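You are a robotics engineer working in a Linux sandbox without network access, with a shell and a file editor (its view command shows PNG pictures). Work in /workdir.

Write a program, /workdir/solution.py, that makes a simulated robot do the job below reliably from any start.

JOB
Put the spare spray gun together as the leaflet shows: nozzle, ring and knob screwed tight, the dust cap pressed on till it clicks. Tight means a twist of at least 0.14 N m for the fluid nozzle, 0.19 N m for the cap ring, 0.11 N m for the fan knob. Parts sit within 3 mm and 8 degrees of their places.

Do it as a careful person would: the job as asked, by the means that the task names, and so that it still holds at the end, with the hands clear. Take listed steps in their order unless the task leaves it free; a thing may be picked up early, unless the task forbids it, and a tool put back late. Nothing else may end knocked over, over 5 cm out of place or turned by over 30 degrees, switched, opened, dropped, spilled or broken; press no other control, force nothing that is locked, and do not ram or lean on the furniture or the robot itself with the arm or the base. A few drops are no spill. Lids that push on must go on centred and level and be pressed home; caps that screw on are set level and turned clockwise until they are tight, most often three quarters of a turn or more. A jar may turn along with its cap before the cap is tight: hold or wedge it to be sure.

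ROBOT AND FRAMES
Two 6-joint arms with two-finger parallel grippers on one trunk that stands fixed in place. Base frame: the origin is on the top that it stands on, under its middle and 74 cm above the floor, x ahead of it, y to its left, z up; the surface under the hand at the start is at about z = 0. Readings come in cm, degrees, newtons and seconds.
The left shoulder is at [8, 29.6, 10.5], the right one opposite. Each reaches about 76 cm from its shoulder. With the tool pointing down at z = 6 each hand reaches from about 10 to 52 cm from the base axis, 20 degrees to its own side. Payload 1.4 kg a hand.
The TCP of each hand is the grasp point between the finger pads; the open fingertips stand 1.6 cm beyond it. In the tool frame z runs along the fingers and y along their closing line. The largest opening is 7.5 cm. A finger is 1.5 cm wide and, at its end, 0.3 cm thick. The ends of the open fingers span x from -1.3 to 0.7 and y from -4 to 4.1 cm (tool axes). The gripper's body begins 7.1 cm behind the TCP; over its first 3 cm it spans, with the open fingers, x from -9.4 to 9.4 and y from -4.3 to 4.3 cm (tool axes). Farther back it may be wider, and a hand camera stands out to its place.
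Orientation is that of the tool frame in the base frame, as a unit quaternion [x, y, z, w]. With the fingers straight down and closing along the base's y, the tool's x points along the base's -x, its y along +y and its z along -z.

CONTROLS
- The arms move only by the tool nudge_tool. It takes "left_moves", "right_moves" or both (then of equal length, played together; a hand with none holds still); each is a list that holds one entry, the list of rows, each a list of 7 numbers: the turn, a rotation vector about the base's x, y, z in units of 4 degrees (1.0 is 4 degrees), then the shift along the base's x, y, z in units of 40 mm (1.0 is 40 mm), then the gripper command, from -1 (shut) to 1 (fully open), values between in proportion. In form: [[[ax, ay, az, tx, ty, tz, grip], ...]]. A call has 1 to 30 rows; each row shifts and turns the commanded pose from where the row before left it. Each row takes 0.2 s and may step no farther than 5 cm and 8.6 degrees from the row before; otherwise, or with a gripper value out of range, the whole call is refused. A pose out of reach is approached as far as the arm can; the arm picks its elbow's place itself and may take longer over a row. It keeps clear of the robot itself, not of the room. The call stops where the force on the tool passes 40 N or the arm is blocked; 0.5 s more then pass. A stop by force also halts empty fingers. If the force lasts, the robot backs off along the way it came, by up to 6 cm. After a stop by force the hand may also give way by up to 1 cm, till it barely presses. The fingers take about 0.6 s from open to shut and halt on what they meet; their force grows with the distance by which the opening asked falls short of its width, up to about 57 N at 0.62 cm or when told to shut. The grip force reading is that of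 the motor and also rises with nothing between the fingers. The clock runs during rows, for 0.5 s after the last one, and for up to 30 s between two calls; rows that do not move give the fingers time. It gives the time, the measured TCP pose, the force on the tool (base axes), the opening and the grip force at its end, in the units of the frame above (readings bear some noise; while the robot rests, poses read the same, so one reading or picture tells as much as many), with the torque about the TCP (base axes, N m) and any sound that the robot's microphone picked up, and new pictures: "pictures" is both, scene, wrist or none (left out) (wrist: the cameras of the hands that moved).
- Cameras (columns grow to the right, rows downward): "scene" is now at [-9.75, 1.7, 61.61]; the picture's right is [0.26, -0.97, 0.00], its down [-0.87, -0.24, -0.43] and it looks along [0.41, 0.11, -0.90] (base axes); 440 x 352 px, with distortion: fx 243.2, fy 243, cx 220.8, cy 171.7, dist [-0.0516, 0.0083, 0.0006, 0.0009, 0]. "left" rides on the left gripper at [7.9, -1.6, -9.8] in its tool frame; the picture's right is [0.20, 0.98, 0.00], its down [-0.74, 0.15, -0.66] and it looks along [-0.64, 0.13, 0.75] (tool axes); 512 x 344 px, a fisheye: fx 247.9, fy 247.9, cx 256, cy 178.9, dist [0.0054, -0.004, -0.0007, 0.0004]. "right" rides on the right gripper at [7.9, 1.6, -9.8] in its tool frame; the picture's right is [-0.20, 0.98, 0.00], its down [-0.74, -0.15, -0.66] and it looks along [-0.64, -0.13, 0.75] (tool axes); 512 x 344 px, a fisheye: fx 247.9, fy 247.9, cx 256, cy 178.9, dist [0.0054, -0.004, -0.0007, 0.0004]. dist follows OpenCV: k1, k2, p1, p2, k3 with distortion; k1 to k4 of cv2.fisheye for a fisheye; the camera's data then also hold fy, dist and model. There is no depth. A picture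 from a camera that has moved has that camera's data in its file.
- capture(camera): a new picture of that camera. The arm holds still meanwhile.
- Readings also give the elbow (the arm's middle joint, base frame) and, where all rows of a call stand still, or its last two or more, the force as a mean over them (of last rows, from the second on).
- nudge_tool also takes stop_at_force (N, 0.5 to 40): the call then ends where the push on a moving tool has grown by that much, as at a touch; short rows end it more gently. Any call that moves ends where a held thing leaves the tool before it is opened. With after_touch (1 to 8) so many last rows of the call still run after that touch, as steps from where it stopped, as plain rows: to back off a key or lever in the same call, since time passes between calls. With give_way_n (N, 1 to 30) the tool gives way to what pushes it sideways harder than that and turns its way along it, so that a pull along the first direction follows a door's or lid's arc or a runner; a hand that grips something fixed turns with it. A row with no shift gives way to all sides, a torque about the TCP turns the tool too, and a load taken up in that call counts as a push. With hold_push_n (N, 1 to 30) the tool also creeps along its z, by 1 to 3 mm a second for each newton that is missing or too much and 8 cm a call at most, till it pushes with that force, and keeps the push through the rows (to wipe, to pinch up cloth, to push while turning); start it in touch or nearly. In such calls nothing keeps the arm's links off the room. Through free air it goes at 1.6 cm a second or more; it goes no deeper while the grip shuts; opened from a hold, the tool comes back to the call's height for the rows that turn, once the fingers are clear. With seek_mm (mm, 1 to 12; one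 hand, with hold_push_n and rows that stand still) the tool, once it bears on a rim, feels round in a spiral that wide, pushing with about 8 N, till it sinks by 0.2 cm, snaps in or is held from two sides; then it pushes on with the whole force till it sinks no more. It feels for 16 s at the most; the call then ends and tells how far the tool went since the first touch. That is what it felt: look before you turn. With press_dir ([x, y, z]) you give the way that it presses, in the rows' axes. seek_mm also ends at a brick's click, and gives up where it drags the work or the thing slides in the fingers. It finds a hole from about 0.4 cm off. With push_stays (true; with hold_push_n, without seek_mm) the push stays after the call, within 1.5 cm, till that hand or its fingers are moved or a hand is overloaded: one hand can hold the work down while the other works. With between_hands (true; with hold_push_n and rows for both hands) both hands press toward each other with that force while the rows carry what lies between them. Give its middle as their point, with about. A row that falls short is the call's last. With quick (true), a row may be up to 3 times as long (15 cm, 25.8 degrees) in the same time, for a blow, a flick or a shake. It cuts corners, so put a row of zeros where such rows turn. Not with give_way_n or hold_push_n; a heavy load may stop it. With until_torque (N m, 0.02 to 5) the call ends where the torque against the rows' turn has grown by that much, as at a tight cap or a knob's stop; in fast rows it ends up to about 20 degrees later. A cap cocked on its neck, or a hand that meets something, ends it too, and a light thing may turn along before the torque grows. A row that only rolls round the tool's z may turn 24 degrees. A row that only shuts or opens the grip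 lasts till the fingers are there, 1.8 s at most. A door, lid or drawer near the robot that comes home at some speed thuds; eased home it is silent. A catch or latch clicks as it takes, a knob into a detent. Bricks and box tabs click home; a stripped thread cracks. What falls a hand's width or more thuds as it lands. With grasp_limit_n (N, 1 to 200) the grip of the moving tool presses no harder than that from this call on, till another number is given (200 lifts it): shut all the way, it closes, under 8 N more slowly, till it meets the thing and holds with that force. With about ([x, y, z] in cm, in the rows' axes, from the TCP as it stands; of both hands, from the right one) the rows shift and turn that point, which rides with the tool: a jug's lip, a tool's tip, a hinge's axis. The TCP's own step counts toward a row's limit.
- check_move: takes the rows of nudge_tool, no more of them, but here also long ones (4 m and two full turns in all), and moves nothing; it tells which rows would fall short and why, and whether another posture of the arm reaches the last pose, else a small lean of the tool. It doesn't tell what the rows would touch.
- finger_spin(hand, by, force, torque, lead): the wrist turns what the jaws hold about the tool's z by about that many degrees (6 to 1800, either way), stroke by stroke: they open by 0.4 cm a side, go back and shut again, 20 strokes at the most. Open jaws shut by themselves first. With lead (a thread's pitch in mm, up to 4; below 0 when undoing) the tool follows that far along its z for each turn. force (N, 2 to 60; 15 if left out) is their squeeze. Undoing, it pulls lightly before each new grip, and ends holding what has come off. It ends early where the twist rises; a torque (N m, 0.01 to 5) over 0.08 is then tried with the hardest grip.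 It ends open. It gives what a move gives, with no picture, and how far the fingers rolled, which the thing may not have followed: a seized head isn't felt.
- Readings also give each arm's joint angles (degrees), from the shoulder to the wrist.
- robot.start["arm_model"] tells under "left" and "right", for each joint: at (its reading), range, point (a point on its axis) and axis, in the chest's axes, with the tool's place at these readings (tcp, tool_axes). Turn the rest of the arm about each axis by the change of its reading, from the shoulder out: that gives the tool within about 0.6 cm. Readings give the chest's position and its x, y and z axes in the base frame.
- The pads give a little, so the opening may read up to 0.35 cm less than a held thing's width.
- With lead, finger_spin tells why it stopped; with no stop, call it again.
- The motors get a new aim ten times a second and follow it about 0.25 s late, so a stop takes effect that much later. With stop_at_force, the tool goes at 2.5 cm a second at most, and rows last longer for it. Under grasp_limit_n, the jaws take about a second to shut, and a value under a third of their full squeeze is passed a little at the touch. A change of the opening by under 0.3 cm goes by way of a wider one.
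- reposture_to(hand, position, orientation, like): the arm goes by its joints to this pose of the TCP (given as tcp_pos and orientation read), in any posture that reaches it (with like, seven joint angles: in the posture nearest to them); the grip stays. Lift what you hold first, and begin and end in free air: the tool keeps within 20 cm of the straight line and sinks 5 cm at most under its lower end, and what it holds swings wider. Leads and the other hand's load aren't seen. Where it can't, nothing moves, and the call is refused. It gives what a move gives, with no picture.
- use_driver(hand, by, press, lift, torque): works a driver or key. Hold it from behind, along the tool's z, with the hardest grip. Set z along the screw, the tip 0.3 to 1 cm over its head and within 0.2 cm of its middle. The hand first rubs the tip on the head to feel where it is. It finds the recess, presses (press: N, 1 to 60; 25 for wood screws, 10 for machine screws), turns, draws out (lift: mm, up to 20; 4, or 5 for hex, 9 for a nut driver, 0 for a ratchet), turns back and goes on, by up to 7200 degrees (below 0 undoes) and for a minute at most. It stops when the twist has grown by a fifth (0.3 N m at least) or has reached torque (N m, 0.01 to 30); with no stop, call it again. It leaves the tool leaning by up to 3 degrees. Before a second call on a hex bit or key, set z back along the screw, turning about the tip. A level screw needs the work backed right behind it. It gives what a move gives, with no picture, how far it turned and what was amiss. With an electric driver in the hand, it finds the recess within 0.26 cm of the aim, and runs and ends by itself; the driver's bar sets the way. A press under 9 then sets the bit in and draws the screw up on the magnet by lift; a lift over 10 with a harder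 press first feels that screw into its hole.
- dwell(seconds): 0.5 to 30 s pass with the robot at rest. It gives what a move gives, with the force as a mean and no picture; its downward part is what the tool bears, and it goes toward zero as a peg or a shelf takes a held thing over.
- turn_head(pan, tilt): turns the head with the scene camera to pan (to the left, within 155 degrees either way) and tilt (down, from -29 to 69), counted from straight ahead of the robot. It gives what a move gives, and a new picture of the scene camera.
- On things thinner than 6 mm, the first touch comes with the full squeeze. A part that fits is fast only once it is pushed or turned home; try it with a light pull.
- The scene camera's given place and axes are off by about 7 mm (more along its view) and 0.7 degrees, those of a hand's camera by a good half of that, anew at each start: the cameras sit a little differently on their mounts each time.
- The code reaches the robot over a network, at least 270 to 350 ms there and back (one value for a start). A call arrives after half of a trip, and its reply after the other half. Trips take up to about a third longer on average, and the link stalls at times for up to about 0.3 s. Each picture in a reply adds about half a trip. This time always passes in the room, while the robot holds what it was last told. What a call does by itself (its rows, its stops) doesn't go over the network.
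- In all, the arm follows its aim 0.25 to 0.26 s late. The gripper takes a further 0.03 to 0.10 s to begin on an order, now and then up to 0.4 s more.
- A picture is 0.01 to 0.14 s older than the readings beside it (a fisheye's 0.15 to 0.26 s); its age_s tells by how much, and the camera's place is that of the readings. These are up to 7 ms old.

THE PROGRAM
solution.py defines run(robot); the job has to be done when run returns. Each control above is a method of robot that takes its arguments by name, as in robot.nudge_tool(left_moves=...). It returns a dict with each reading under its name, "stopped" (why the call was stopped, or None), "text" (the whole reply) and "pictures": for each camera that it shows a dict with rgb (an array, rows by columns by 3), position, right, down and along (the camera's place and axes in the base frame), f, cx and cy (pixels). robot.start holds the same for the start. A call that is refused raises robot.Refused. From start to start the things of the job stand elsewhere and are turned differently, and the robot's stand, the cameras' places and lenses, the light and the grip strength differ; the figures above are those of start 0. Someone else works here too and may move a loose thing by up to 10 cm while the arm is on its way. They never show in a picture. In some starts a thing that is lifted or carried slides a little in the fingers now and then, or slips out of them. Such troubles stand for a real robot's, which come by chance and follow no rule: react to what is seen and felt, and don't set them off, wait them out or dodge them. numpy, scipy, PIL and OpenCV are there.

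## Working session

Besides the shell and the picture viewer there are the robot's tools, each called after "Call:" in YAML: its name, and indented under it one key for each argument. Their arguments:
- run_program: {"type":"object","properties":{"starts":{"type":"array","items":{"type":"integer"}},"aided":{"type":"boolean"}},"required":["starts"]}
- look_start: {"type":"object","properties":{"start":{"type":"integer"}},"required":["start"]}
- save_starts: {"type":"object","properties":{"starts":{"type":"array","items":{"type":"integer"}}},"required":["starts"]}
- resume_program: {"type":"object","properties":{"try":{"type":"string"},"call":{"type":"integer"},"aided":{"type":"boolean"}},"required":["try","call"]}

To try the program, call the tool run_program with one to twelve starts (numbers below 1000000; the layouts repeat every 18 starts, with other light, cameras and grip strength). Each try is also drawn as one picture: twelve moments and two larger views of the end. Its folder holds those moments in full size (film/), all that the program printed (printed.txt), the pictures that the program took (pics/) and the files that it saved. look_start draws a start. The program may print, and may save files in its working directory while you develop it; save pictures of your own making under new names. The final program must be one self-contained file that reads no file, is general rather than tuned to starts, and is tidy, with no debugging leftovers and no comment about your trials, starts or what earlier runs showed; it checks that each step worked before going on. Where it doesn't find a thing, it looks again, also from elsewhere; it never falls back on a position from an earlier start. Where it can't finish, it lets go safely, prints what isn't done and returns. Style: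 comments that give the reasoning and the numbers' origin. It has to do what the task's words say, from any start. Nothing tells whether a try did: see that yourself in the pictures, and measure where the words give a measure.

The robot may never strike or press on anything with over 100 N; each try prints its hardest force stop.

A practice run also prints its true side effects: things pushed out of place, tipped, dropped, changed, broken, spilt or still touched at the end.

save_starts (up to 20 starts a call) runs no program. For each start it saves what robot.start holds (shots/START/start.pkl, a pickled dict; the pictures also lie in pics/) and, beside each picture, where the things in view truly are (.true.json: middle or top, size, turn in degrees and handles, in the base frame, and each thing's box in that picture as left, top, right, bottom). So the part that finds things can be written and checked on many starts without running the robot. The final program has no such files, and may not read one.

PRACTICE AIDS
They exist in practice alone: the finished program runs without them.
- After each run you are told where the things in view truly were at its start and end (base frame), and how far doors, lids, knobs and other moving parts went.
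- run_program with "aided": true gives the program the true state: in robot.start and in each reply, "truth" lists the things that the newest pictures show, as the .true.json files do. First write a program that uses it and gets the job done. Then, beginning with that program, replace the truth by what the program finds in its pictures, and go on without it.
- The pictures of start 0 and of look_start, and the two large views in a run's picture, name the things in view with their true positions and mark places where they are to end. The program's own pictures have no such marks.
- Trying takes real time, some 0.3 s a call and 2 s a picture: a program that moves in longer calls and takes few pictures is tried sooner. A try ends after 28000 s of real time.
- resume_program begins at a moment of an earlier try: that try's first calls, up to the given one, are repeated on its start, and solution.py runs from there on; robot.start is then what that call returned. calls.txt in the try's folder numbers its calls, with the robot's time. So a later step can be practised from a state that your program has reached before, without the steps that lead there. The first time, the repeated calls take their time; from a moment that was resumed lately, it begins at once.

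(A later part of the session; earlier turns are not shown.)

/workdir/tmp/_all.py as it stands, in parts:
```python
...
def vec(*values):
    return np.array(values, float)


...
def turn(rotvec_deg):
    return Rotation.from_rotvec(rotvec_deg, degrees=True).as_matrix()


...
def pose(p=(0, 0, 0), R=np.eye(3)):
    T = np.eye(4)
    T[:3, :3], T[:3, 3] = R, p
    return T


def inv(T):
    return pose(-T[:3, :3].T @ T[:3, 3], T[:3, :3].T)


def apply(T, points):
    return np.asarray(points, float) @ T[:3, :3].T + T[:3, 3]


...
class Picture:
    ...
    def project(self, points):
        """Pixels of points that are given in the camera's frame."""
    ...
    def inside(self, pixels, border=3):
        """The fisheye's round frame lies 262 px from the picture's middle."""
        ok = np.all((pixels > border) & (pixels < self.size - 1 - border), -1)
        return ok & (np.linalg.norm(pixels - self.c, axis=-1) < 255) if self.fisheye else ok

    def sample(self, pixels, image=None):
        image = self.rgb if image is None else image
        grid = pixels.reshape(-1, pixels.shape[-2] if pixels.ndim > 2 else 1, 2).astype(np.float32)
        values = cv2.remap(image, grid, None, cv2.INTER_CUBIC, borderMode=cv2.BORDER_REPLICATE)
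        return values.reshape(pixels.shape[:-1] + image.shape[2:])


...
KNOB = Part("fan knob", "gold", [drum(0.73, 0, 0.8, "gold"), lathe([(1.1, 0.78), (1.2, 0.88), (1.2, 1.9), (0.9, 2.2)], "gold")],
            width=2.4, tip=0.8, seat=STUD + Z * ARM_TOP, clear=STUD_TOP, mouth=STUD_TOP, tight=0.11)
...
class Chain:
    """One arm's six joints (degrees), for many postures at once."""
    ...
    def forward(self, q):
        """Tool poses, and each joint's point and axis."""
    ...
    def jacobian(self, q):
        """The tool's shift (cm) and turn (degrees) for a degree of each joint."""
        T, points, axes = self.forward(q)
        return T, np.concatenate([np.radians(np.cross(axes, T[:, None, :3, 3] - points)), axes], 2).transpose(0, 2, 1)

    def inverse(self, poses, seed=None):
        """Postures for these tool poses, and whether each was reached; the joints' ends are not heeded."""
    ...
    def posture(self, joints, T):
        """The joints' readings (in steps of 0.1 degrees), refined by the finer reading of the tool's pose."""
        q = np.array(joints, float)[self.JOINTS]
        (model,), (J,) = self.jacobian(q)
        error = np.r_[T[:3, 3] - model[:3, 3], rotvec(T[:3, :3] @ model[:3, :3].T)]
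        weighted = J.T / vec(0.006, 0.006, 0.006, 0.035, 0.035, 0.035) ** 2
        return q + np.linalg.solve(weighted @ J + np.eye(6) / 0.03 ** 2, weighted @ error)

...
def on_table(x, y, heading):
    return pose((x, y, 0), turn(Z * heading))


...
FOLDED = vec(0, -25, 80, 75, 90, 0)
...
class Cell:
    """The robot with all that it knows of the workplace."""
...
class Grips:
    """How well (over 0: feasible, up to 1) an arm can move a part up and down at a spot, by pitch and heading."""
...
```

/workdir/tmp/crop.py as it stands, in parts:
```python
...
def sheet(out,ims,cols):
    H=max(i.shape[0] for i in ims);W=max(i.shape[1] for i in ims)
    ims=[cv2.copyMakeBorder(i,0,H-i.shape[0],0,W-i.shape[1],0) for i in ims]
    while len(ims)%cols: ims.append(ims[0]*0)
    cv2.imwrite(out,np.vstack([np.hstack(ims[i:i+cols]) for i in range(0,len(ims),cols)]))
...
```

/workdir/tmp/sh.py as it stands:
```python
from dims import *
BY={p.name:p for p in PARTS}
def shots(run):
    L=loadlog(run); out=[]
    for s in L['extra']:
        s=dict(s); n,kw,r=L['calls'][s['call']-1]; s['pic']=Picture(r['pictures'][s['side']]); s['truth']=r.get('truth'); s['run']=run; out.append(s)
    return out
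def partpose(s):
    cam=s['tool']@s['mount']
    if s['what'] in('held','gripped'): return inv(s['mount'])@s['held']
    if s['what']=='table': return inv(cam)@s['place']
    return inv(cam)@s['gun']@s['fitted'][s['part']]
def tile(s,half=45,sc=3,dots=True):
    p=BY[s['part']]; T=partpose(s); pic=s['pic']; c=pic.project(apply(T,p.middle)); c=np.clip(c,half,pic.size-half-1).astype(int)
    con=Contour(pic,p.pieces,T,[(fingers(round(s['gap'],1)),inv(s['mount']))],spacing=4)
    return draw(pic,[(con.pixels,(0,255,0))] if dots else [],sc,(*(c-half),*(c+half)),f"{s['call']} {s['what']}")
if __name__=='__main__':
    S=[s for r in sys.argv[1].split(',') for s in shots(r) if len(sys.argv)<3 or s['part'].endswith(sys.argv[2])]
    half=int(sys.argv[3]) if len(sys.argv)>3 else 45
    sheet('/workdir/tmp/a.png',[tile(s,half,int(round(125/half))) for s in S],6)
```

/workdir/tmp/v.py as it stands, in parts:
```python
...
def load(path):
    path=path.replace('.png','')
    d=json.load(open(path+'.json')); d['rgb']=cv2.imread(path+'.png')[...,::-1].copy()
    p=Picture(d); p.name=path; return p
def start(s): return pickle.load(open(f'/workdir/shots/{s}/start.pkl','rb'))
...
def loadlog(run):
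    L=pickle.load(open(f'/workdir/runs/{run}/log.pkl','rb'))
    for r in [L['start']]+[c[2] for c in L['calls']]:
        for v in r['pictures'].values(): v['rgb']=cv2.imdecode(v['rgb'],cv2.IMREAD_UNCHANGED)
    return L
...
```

```bash
cd /workdir; cat > tmp/r3.py <<'E'
from v import *
def series(run):
    L=loadlog(run); ch={s:Chain(L['start'],s) for s in('left','right')}; out=[]
    def rd(r,s):
        T=pose(r[s+'_tcp_pos'],Rotation.from_quat(r[s+'_orientation']).as_matrix()); return ch[s].posture(r[s+'_joint angles'],T)
    aim={s:rd(L['start'],s) for s in ch}; q={s:aim[s].copy() for s in ch}; C={s:ch[s].forward(aim[s])[0][0] for s in ch}
    for i,(n,kw,r) in enumerate(L['calls'],1):
        if n!='nudge_tool': continue
        s='left' if 'left_moves' in kw else 'right'; rows=np.array(kw[s+'_moves'][0])
        for row in rows: C[s]=pose(C[s][:3,3]+4*row[3:6],turn(4*row[:3])@C[s][:3,:3])
        qq=rd(r,s); a=ch[s].inverse(C[s],qq)[0][0]
        if r['stopped']: C[s]=ch[s].forward(qq)[0][0]; aim[s]=qq; q[s]=qq; continue
        T,J=ch[s].jacobian(qq); J=J[0]
        tau=np.degrees(J[:3].T@np.array(r[s+'_ft_force']))/100+J[3:].T@np.array(r[s+'_moment'])
        out.append(dict(i=i,s=s,aim=a,q=qq,daim=a-aim[s],dq=qq-q[s],tau=tau,n=len(rows),gap=r[s+'_finger_gap'],F=np.array(r[s+'_ft_force']),t=r['time_s']))
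        aim[s]=a; q[s]=qq
    return out
if __name__=='__main__':
    D={s:series(f'011_start{s}') for s in (7,9,1,4)}; pickle.dump(D,open('tmp/series.pkl','wb'))
    ims=[]
    for st,side in((7,'left'),(9,'right'),(1,'left')):
        d=[x for x in D[st] if x['s']==side]
        e=np.array([x['aim']-x['q'] for x in d]); tau=np.array([x['tau'] for x in d])
        for j in range(6):
            k=np.polyfit(e[:,j],tau[:,j],1); res=tau[:,j]-np.polyval(k,e[:,j])
            print(st,side,j,'Nm/rad %.1f'%(-k[0]*57.3),'res %.3f'%res.std(),'sd e %.2f'%e[:,j].std(),'range',e[:,j].min().round(1),e[:,j].max().round(1))
E
python tmp/r3.py
```

```text
7 left 0 Nm/rad 38.7 res 0.232 sd e 0.24 range -1.5 0.6
7 left 1 Nm/rad 10.0 res 0.560 sd e 0.49 range -1.4 2.0
7 left 2 Nm/rad 75.2 res 0.611 sd e 0.56 range -0.7 3.0
7 left 3 Nm/rad -36.8 res 0.484 sd e 0.46 range -1.4 1.7
7 left 4 Nm/rad -8.2 res 0.125 sd e 0.35 range -1.4 0.8
7 left 5 Nm/rad 9.3 res 0.067 sd e 0.54 range -3.5 1.1
9 right 0 Nm/rad 35.2 res 0.357 sd e 0.30 range -0.5 0.9
9 right 1 Nm/rad 13.9 res 0.616 sd e 0.77 range -0.9 4.0
9 right 2 Nm/rad 16.7 res 0.971 sd e 0.85 range -4.3 1.4
9 right 3 Nm/rad -4.7 res 0.627 sd e 0.83 range -2.1 3.6
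9 right 4 Nm/rad -1.2 res 0.134 sd e 0.68 range -0.8 2.4
9 right 5 Nm/rad 0.3 res 0.108 sd e 1.64 range -0.9 4.3
1 left 0 Nm/rad 34.4 res 0.214 sd e 0.22 range -0.9 0.4
1 left 1 Nm/rad 15.2 res 0.600 sd e 0.57 range -1.6 2.5
1 left 2 Nm/rad 71.1 res 0.642 sd e 0.60 range -0.9 2.9
1 left 3 Nm/rad -46.9 res 0.526 sd e 0.44 range -1.4 1.1
1 left 4 Nm/rad -5.6 res 0.117 sd e 0.25 range -0.7 0.5
1 left 5 Nm/rad 10.0 res 0.058 sd e 0.43 range -2.5 0.5
```

```bash
cd /workdir; python - <<'E'
import sys; sys.path.insert(0,'tmp')
from v import *
D=pickle.load(open('tmp/series.pkl','rb'))
for st,a,b in((7,613,624),(1,643,653)):
    L=loadlog(f'011_start{st}'); ch=Chain(L['start'],'left')
    for x in D[st]:
        if a<=x['i']<=b:
            T,J=ch.jacobian(x['q']); J=J[0]
            print(x['i'],'e',x['aim']-x['q'],'q',x['q']-q0 if x['i']>a else (q0:=x['q']),'tau',x['tau'],'F',x['F'])
    print('unit 10N up',np.degrees(J[:3].T@(0,0,10))/100)
# free-motion statistics: e by direction of last movement
for st,side in((7,'left'),(7,'right'),(1,'left'),(4,'left')):
    d=[x for x in D[st] if x['s']==side and x['gap']>2.6 and not 3.4<x['gap']<4.9]
    e=np.array([x['aim']-x['q'] for x in d]); dq=np.array([x['dq'] for x in d])
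    print(st,side,len(d))
    for j in range(6):
        up,dn=(dq[:,j]>0.15)&(dq[:,j]<3),(dq[:,j]<-0.15)&(dq[:,j]>-3)
        print('  ',j,'up %.2f+-%.2f (%d) down %.2f+-%.2f (%d)'%(np.median(e[up,j]),e[up,j].std(),up.sum(),np.median(e[dn,j]),e[dn,j].std(),dn.sum()))
E
```

```text
613 e [ 0.06 -1.13  0.68 -0.01  0.1   0.36] q [49.76  2.98 82.4  73.74 87.74  1.18] tau [ 0.03 -0.07 -0.35 -0.29 -0.01  0.  ] F [ 0.6 -0.9  0.6]
614 e [ 0.11 -1.16  0.74 -0.06 -0.25  0.04] q [ 0.16 -0.18  0.89 -0.68 -0.07 -0.27] tau [-0.21 -0.24 -0.97 -0.71  0.08  0.03] F [ 2.2 -1.9  2. ]
615 e [ 0.2  -1.17  1.03 -0.42 -0.26  0.38] q [ 0.34 -0.37  1.53 -1.04 -0.06 -0.08] tau [-0.07 -0.37 -0.99 -0.65  0.08 -0.06] F [ 1.8 -1.7  2.2]
616 e [-0.06 -1.22  1.22 -0.31 -0.17 -0.06] q [ 0.02 -0.52  2.24 -1.87 -0.15 -0.15] tau [ 0.32 -0.69 -1.72 -1.1  -0.16  0.09] F [ 1.7 -3.9  3.8]
617 e [ 0.08 -0.86  1.4  -0.35  0.15  0.04] q [-0.05 -1.06  2.97 -2.55 -0.25 -0.25] tau [ 0.24 -0.97 -1.66 -0.82 -0.14  0.11] F [ 1.  -2.8  4.3]
618 e [ 0.19 -0.06  1.57 -0.37  0.26  0.35] q [ 0.32 -1.55  3.69 -3.24  0.03 -0.  ] tau [-0.1  -1.86 -2.01 -0.42 -0.   -0.03] F [ 0.8 -0.3  6.8]
619 e [ 0.03  0.36  2.07 -0.74 -0.16  0.24] q [ 0.14 -1.78  4.07 -3.58 -0.14 -0.43] tau [ 0.08 -2.39 -2.56 -0.53 -0.07  0.07] F [ 0.2 -0.9  8.6]
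620 e [-0.08  0.73  2.22 -0.73  0.01  0.79] q [ 0.07 -2.31  4.78 -4.3  -0.07 -0.31] tau [ 0.13 -2.63 -2.4  -0.22 -0.09 -0.02] F [-0.7  0.4  8.8]
621 e [-0.09  0.79  2.66 -1.18 -0.2   0.7 ] q [ 0.16 -2.52  5.2  -4.56 -0.06 -0.22] tau [-0.07 -2.93 -3.03 -0.41  0.19 -0.13] F [ 0.6 -0.1 10.9]
622 e [ 0.03  1.02  3.   -1.38 -0.25  0.7 ] q [ 0.18 -2.89  5.7  -5.06 -0.05 -0.2 ] tau [ 0.22 -3.45 -3.46 -0.49  0.07 -0.1 ] F [-0.4 -0.4 12.2]
623 e [ 0.21  1.67  2.78 -1.01 -0.25  0.74] q [ 0.21 -3.67  6.75 -6.13 -0.04 -0.24] tau [-0.01 -3.39 -3.12 -0.18  0.15 -0.07] F [-0.7  0.9 11.8]
624 e [ 0.31  2.03  2.95 -1.05 -0.26  0.78] q [ 0.4  -4.16  7.4  -6.79 -0.03 -0.27] tau [-0.09 -3.99 -3.17  0.22  0.14 -0.05] F [-1.9  2.8 13. ]
unit 10N up [ 0.   -2.97 -3.03 -0.59 -0.07  0.02]
643 e [-0.27 -1.08  1.04 -0.71 -0.24 -0.17] q [40.61  0.26 86.08 68.8  89.1  -1.09] tau [ 0.02 -0.48 -1.22 -0.81  0.02 -0.01] F [ 2.1 -1.9  2.6]
644 e [-0.16 -1.11  1.15 -0.83 -0.37 -0.37] q [ 0.1  -0.16  0.8  -0.59 -0.01 -0.  ] tau [-0.18 -0.81 -1.31 -0.6   0.06 -0.02] F [ 1.8 -0.8  3.5]
645 e [-0.16 -0.85  1.22 -0.76 -0.32 -0.27] q [ 0.1  -0.61  1.62 -1.38 -0.07 -0.24] tau [-0.16 -0.53 -1.21 -0.72  0.04  0.02] F [ 2.2 -1.4  2.8]
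646 e [-0.17  0.47  1.   -0.42 -0.07 -0.24] q [ 0.12 -1.39  2.72 -2.42  0.05  0.18] tau [-0.2  -1.23 -1.08 -0.04  0.1  -0.07] F [0.  1.  4.1]
647 e [-0.16  0.63  1.57 -0.82 -0.37 -0.61] q [ 0.12 -1.6   3.03 -2.72 -0.01 -0.1 ] tau [-0.07 -1.65 -1.5  -0.09  0.04  0.09] F [-0.6  0.4  5.6]
648 e [-0.22  0.95  1.82 -0.95 -0.47 -0.11] q [ 0.19 -2.08  3.64 -3.3   0.09  0.06] tau [-0.23 -2.22 -2.3  -0.36  0.13 -0.04] F [0.5 0.5 8. ]
649 e [-0.49  1.19  2.13 -1.12 -0.5  -0.48] q [ 0.06 -2.48  4.19 -3.82  0.12 -0.01] tau [-0.06 -2.75 -2.3   0.02  0.02  0.04] F [-1.5  1.4  9. ]
650 e [-0.67  1.42  2.46 -1.31 -0.49 -0.34] q [-0.05 -2.85  4.69 -4.32  0.12 -0.01] tau [ 0.36 -3.22 -2.87 -0.17 -0.19  0.06] F [-2.1  0.3 10.6]
651 e [-0.56  1.79  2.46 -1.31 -0.38 -0.22] q [-0.1  -3.36  5.52 -5.02  0.01  0.07] tau [ 0.4  -3.09 -2.91 -0.18 -0.13  0.05] F [-1.8 -0.2 10.9]
652 e [-0.46  2.1   2.71 -1.39 -0.38 -0.51] q [-0.09 -3.79  6.09 -5.63  0.01  0.  ] tau [ 0.01 -3.73 -3.49 -0.26  0.12 -0.03] F [-1.4  1.  12.8]
653 e [-0.38  2.48  2.86 -1.43 -0.37 -0.38] q [ 0.   -4.29  6.75 -6.28  0.01  0.08] tau [ 0.   -4.18 -3.82 -0.28  0.07 -0.03] F [-1.8  1.5 13.9]
unit 10N up [ 0.   -3.02 -3.2  -0.77 -0.02  0.  ]
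7 left 169
   0 up 0.26+-0.13 (17) down -0.01+-0.18 (39)
   1 up -0.09+-0.18 (53) down -0.84+-0.43 (24)
   2 up 0.78+-0.35 (31) down 0.06+-0.38 (25)
   3 up 0.27+-0.32 (33) down -0.30+-0.33 (35)
   4 up 0.27+-0.17 (23) down -0.08+-0.17 (39)
   5 up 0.39+-0.31 (27) down -0.06+-0.28 (50)
7 right 35
   0 up 0.15+-0.14 (9) down -0.07+-0.12 (5)
   1 up 0.51+-0.28 (5) down -0.61+-0.34 (10)
   2 up 0.90+-0.40 (9) down 0.02+-0.28 (4)
   3 up 0.03+-0.22 (5) down -0.61+-0.33 (12)
   4 up 0.33+-0.18 (12) down -0.06+-0.18 (8)
   5 up 0.12+-0.14 (11) down -0.21+-0.06 (7)
1 left 132
   0 up 0.12+-0.16 (33) down -0.18+-0.14 (22)
   1 up 0.24+-0.18 (29) down -0.00+-0.54 (42)
   2 up 0.35+-0.53 (49) down -0.16+-0.30 (21)
   3 up 0.07+-0.31 (21) down -0.35+-0.26 (28)
   4 up 0.11+-0.16 (31) down -0.24+-0.10 (31)
   5 up 0.07+-0.16 (29) down -0.38+-0.16 (47)
4 left 193
   0 up -0.04+-0.15 (22) down -0.36+-0.14 (42)
   1 up 0.46+-0.28 (39) down -0.01+-0.58 (56)
   2 up -0.06+-0.47 (69) down -0.65+-0.35 (42)
   3 up 0.28+-0.36 (36) down -0.24+-0.32 (50)
   4 up 0.17+-0.19 (36) down -0.30+-0.21 (29)
   5 up -0.07+-0.26 (32) down -0.55+-0.28 (45)
```

```bash
cd /workdir; for s in 9 4; do sed -n "/\] fan knob \(left\|right\)/,\$p" runs/011_start$s/dbg.txt | grep regrip | sed -e 's/fwd,side,z//; s/  */ /g; s/{}//g; s/\[ /[/g; s/lean.*gap/gap/' | cut -c1-60 | tr '\n' ';' | cut -c1-1100; echo; done; python - <<'E'
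import sys; sys.path.insert(0,'tmp')
from sh import *
S=[s for s in shots('011_start9') if s['part']=='fan knob']
ims=[tile(s,75,2) for s in S[8:47:7]]
S=[s for s in shots('011_start7') if s['part']=='fluid nozzle']
ims+=[tile(s,75,2) for s in S[8:60:9]]
sheet('/workdir/tmp/a.png',ims,6)
E
```

```text
[674] regrip [0.06 0.06 12.77] gap 2.28;[687] regrip [0.04 0.07 12.83] gap 2.31;[697] regrip [0.03 0.08 12.95] gap 2.28;[710] regrip [0.04 0.04 13.13] gap 2.28;[722] regrip [-0.07 0.05 13.24] gap 2.31;[735] regrip [0.07 0.03 13.5 ] gap 2.28;[748] regrip [-0.08 0.06 13.46] gap 2.28;[761] regrip [-0.03 0.04 13.69] gap 2.31;[772] regrip [0.08 0.03 13.61] gap 2.25;[784] regrip [-0.06 0.03 13.7 ] gap 2.28;[797] regrip [-0.01 0.04 13.7 ] gap 2.31;[809] regrip [-0.12 0.05 13.74] gap 2.22;[822] regrip [0.02 0.11 13.46] gap 2.28;[835] regrip [0.07 0.05 13.48] gap 2.28;[846] regrip [-0.01 0.06 13.47] gap 2.25;[859] regrip [-0.1 0.04 13.64] gap 2.22;[869] regrip [-0.22 -0.18 14.1 ] gap 0.0;[880] regrip [0.19 -0.03 14.2 ] gap 0.0;[892] regrip [0.09 0.06 14.4 ] gap 0.0;[903] regrip [0.1 -0.22 14.08] gap 0.0;[916] regrip [0.02 -0.13 14.08] gap 0.0;[928] regrip [-0.06 0.01 14.47] gap 0.0;

[619] regrip [0.02 0.05 12.79] gap 2.27;[630] regrip [0.13 0.05 12.87] gap 2.24;[642] regrip [0.03 0.04 12.81] gap 2.27;[654] regrip [0.02 0.09 12.58] gap 2.29;[666] regrip [-0. 0.04 12.77] gap 2.29;[676] regrip [0.05 0.03 12.85] gap 2.31;[688] regrip [-0.1 0.08 12.86] gap 2.31;[700] regrip [0.06 0.06 12.91] gap 2.31;[712] regrip [0.1 0.06 13.21] gap 2.29;[724] regrip [0.11 0.04 13.36] gap 2.24;[736] regrip [-0.08 0.05 13.73] gap 2.2;[746] regrip [-0.02 0.06 13.67] gap 2.22;[758] regrip [0.03 -0.16 14.17] gap 0.0;[769] regrip [0.12 0.2 14.5 ] gap 0.0;[781] regrip [-0.01 0.11 14.5 ] gap 0.0;[793] regrip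 [0.11 0.18 14.17] gap 0.0;[804] regrip [0.12 0.06 14.1 ] gap 0.0;[813] regrip [0.01 0.03 14.3 ] gap 0.0;[822] regrip [0.11 -0.16 14.09] gap 0.0;[834] regrip [0.07 -0.32 14.43] gap 0.0;[846] regrip [-0.02 -0.09 14.11] gap 0.0;[858] regrip [0.09 -0.24 14.26] gap 0.0;
```

View /workdir/tmp/a.png

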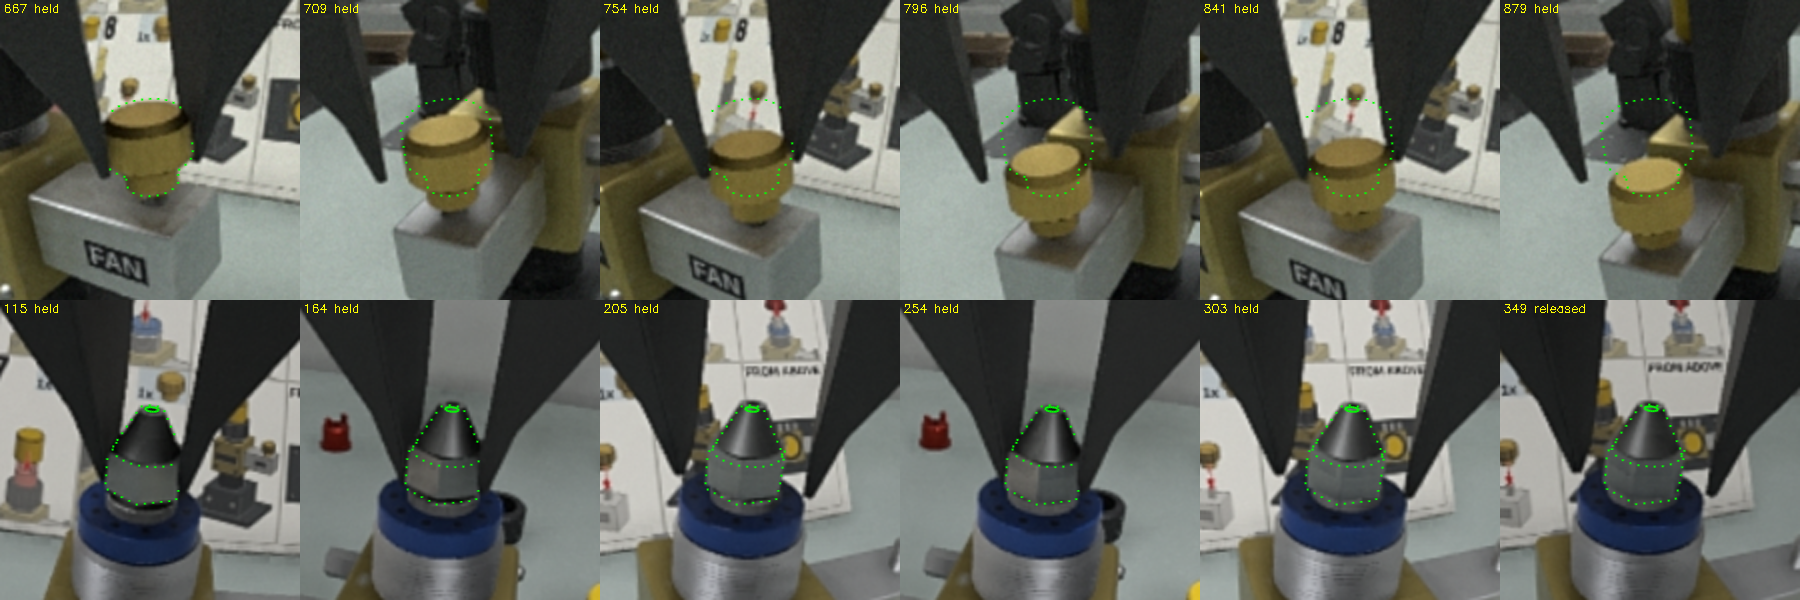

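```bash
cd /workdir; python - <<'E'
import sys; sys.path.insert(0,'tmp')
from sh import *
import json
L=loadlog('011_start7'); t=[x for x in (L['start']['truth']['things'] if isinstance(L['start']['truth'],dict) else L['start']['truth']) if x['name']=='leaflet'][0]
T=on_table(t['centre'][0],t['centre'][1],t['yaw'])
u,v=np.meshgrid(np.linspace(-21,21,1500),np.linspace(30.4,0,1086))
face=apply(T,np.stack([u,-9.65+.5*v,.866*v],-1))
S=shots('011_start7'); best=[]
for s in S:
    cam=s['tool']@s['mount']; px=s['pic'].project(apply(inv(cam),face[::100,::100])); 
    best.append((s['pic'].inside(px).mean()*np.ptp(px[...,0])*(s['gap']>2.5),s['call']))
best.sort(reverse=True); print(best[:5])
s=[s for s in S if s['call']==best[0][1]][0]; cam=s['tool']@s['mount']
im=s['pic'].sample(s['pic'].project(apply(inv(cam),face)))
cv2.imwrite('tmp/a.png',np.clip(im[...,::-1]*1.3,0,255).astype(np.uint8))
E
ls runs | head -30
```

```text
[(np.float64(251.14053888327277), 90), (np.float64(249.21653600297319), 336), (np.float64(248.9326553480837), 205), (np.float64(248.86611806221555), 346), (np.float64(248.8334565068803), 349)]
002_start1
003_start7
004_start7
005_start7
006_start7
007_start0
007_start10
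007_start17
007_start2
007_start7
007_start9
008_start15
008_start4
008_start7
008_start9
010_start11
010_start15
010_start4
010_start7
010_start8
010_start9
011_start1
011_start11
011_start4
011_start7
011_start8
011_start9
```

View /workdir/tmp/a.png

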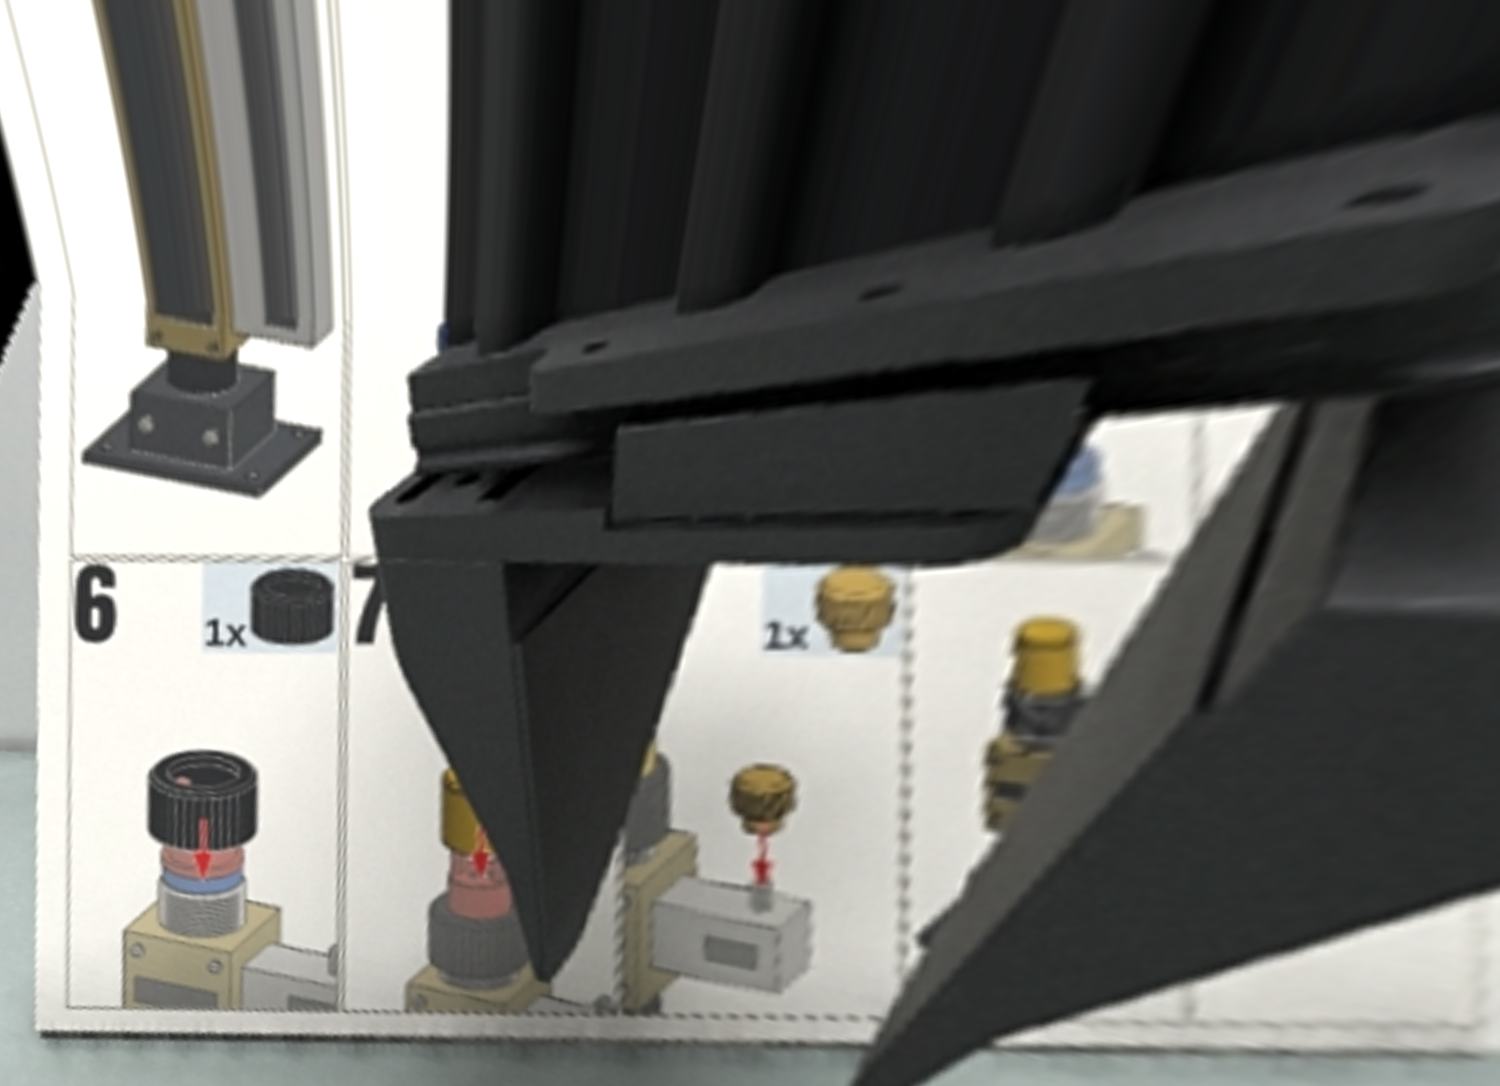

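```bash
cd /workdir; ls runs/002_start1 runs/002_start1/pics runs/003_start7/pics | head -40; ls pics start0/pics; head -c 600 tmp/leaf.txt
```

```text
runs/002_start1:
pics

runs/002_start1/pics:
000_left.json
000_left.png
000_right.json
000_right.png
000_scene.json
000_scene.png

runs/003_start7/pics:
000_left.json
000_left.png
000_right.json
000_right.png
000_scene.json
000_scene.png
002_left.json
002_left.png
003_left.json
003_left.png
004_left.json
004_left.png
006_left.json
006_left.png
007_left.json
007_left.png
009_left.json
009_left.png
013_right.json
013_right.png
017_left.json
017_left.png
020_left.json
020_left.png
022_left.json
022_left.png
025_left.json
025_left.png
pics:

start0/pics:
000_left.json
000_left.png
000_right.json
000_right.png
000_scene.json
000_scene.png
".+.+++.++..+.+++.++..++.++................",
".+++.+++++.+++++++...+++++................",
".+.......#....+#+#.....+.#....+++#....+#+.",
".+.......+...+++++...+...+...+++++...++#+.",
"...+#+....................................",
"...###++..................................",
"...###++...+##......+.......#+......##....",
"..+####.....+.......+.......+.......#+....",
".+######...+++.....+##......++......++....",
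"...++++...++#+++...+##+....+##+....+#++...",
".........++++++++.+++++++.+++++....++++++.",
".#....##+#....##+#....##+........+++.+++..",
".+...++++....+++.+...+.+...+#+............",
".
```

```bash
cd /workdir; cat tmp/p2.py | head -30; cat tmp/dry.py; cat > tmp/p3.py <<'E'
from v import *
import time
class R: start=start(7)
c=Cell(R)
for a in c.arms: a.q=FOLDED.copy()
PITCHES=np.arange(-60,61,5)
for r in (18,26,34,42):
    t=time.time(); g=Grips(c.arms[0],KNOB,vec(6,30,0)+r*turn(Z*-30)@X,4,("table",)); print(r,round(time.time()-t,2))
    for p,row in zip(PITCHES[::1],g.ease):
        if abs(p)>=30 or p==0: print('%4d'%p,''.join(' .123456789#'[int(np.ceil(e*10))+(e>0)] for e in row))
E
python tmp/p3.py
```

```text
from p1 import *
print(start(0)['arm_model']['left']['range'])
print('pitches',PITCHES)
for s in range(18):
    c=cell_for(s)
    for p in PARTS:
        if p in c.places:
            E=[Grips(arm,p,c.places[p][:3,3],4,('table',)).ease for arm in c.arms]
            cnt=[(e>0.1).sum(1) for e in E]
            if max(k[(PITCHES>=15)&(PITCHES<=35)].max() for k in cnt)<9:
                print(s,f'{p.name:13}',c.places[p][:2,3]-GUNS[s][:2],'L',' '.join(f'{x:2d}' for x in cnt[0]).replace(' 0',' .'),'R',' '.join(f'{x:2d}' for x in cnt[1]).replace(' 0',' .'),'best',[e.max().round(2) for e in E])
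        c.forget(p)
# kinematic dry run: follows rows exactly; pictures are the start's
import pickle,sys,copy,json,numpy as np,os
sys.path.insert(0,'/workdir'); os.chdir('/tmp')
import solution as S
from scipy.spatial.transform import Rotation as Rot
class Rb:
    class Refused(Exception): pass
    def __init__(s,n):
        s.start=pickle.load(open(f'/workdir/shots/{n}/start.pkl','rb')); s.c={h:S.Chain(s.start,h) for h in('left','right')}
        s.start['truth']=[t for c in ('scene','left','right') for t in json.load(open(f'/workdir/shots/{n}/pics/000_{c}.true.json'))['things']]
        s.q={h:c.at.copy() for h,c in s.c.items()}; s.g={h:7.5 for h in s.c}; s.n=0; s.rows=0
    def reply(s):
        r=dict(s.start); r['stopped']=None; r['time_s']=s.n*0.9+s.rows*.2; r['pictures']={}
        for h,c in s.c.items():
            T=c.forward(s.q[h])[0][0]; r[h+'_tcp_pos']=T[:3,3]; r[h+'_orientation']=Rot.from_matrix(T[:3,:3]).as_quat(); r[h+'_joint angles']=np.insert(s.q[h],2,0); r[h+'_finger_gap']=s.g[h]
        return r
    def capture(s,camera): return dict(pictures={camera:s.start['pictures'][camera]})
    def nudge_tool(s,**k):
        s.n+=1
        for h,c in s.c.items():
            for row in k.get(h+'_moves',[[]])[0]:
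                row=np.array(row); s.rows+=1; assert np.linalg.norm(row[:3])*4<=8.6 and np.linalg.norm(row[3:6])*4<=5,row
                T=c.forward(s.q[h])[0][0]; T=S.pose(T[:3,3]+row[3:6]*4,S.turn(row[:3]*4)@T[:3,:3])
                q,m=c.inverse(T,s.q[h]); s.q[h]=q[0]; s.g[h]=(row[6]+1)*3.75
                if not m[0] or (q[0]<c.low).any() or (q[0]>c.high).any(): print('LIMIT',h,q)
        return s.reply()
for n in sys.argv[1:]:
    r=Rb(n); S.run(r); print('calls',r.n,'rows',r.rows)
18 0.08
 -60 258888999999#################################999999888852
 -55 358888999999#################################999999888853
 -50  48888999999############98889################99999988884 
 -45   5888999999##########97654568###############9999998885  
 -40    688999999#########8531   1358#############999999886   
 -35     78999999########952        47############99999987    
 -30      7999999########73          49###########9999997     
   0            3########5            38##########3           
26 0.08
 -60  18888999999##############99999##############99999988881 
 -55   5888999999#################################9999998885  
 -50   2888999999#################################9999998881  
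 -45    588999999#################################999999885   
 -40    188999999#################################999999881   
 -35     38999999#################################99999983    
 -30      5999999#################################9999995     
   0           79#################################97          
34 0.07
 -60   1888999999#####852                 258#####9999998881  
 -55    688999999########864321     123468########999999886   
 -50    488999999#################################999999884   
 -45    188999999#################################999999881   
 -40     58999999#################################99999985    
 -35     18999999#################################99999981    
 -30      5999999#################################9999995     
   0          699#################################996         
42 0.12
 -60    48899999983                             38999999884   
 -55    388999999#73                           37#999999883   
 -50    188999999##952                       259##999999881   
 -45     58999999#####8642               2468#####99999985    
 -40     38999999#################################99999983    
 -35      7999999#################################9999997     
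 -30      4999999#################################9999994     
   0           89#################################98          
```

```bash
cd /workdir; sed -i 's/^PITCHES=np.arange(-60,61,5)/import v; v.PITCHES=PITCHES=np.arange(-60,61,5)/; s/for r in (18,26,34,42)/for r in (20,30,40)/; s/abs(p)>=30 or p==0/p in (-55,-50,-45,-40,-30,-20,35,40,45,50,55)/' tmp/p3.py; python tmp/p3.py
```

```text
20 0.12
 -55                                                          
 -50                                                          
 -45                                                          
 -40 33333333333334444442                 24444443333333333333
 -30 688888999999#########987655545556789#########999999888886
 -20 488888999999#################################999999888884
  35           89#########5          38###########98          
  40            7#########5          28###########7           
  45             5555555555          3446555555555            
  50                                                          
  55                                                          
30 0.19
 -55                                                          
 -50                                                          
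 -45                                                          
 -40  33333333333344                           44333333333333 
 -30  28888999999####63                     36####99999988882 
 -20   5888999999########9754211   1124579########9999998885  
  35         2999#################################9991        
  40          399#################################993         
  45           5555555555566666666666666655555555554          
  50                                                          
  55                                                          
40 0.19
 -55                                                          
 -50                                                          
 -45                                                          
 -40   2333333333                                 3333333332  
 -30    8889999996                               6999999888   
 -20    588999999#94                           49#999999885   
  35         3999#################################9993        
  40          499#################################995         
  45           5555555555566666666666666655555555555          
  50                                                          
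  55                                                          
```

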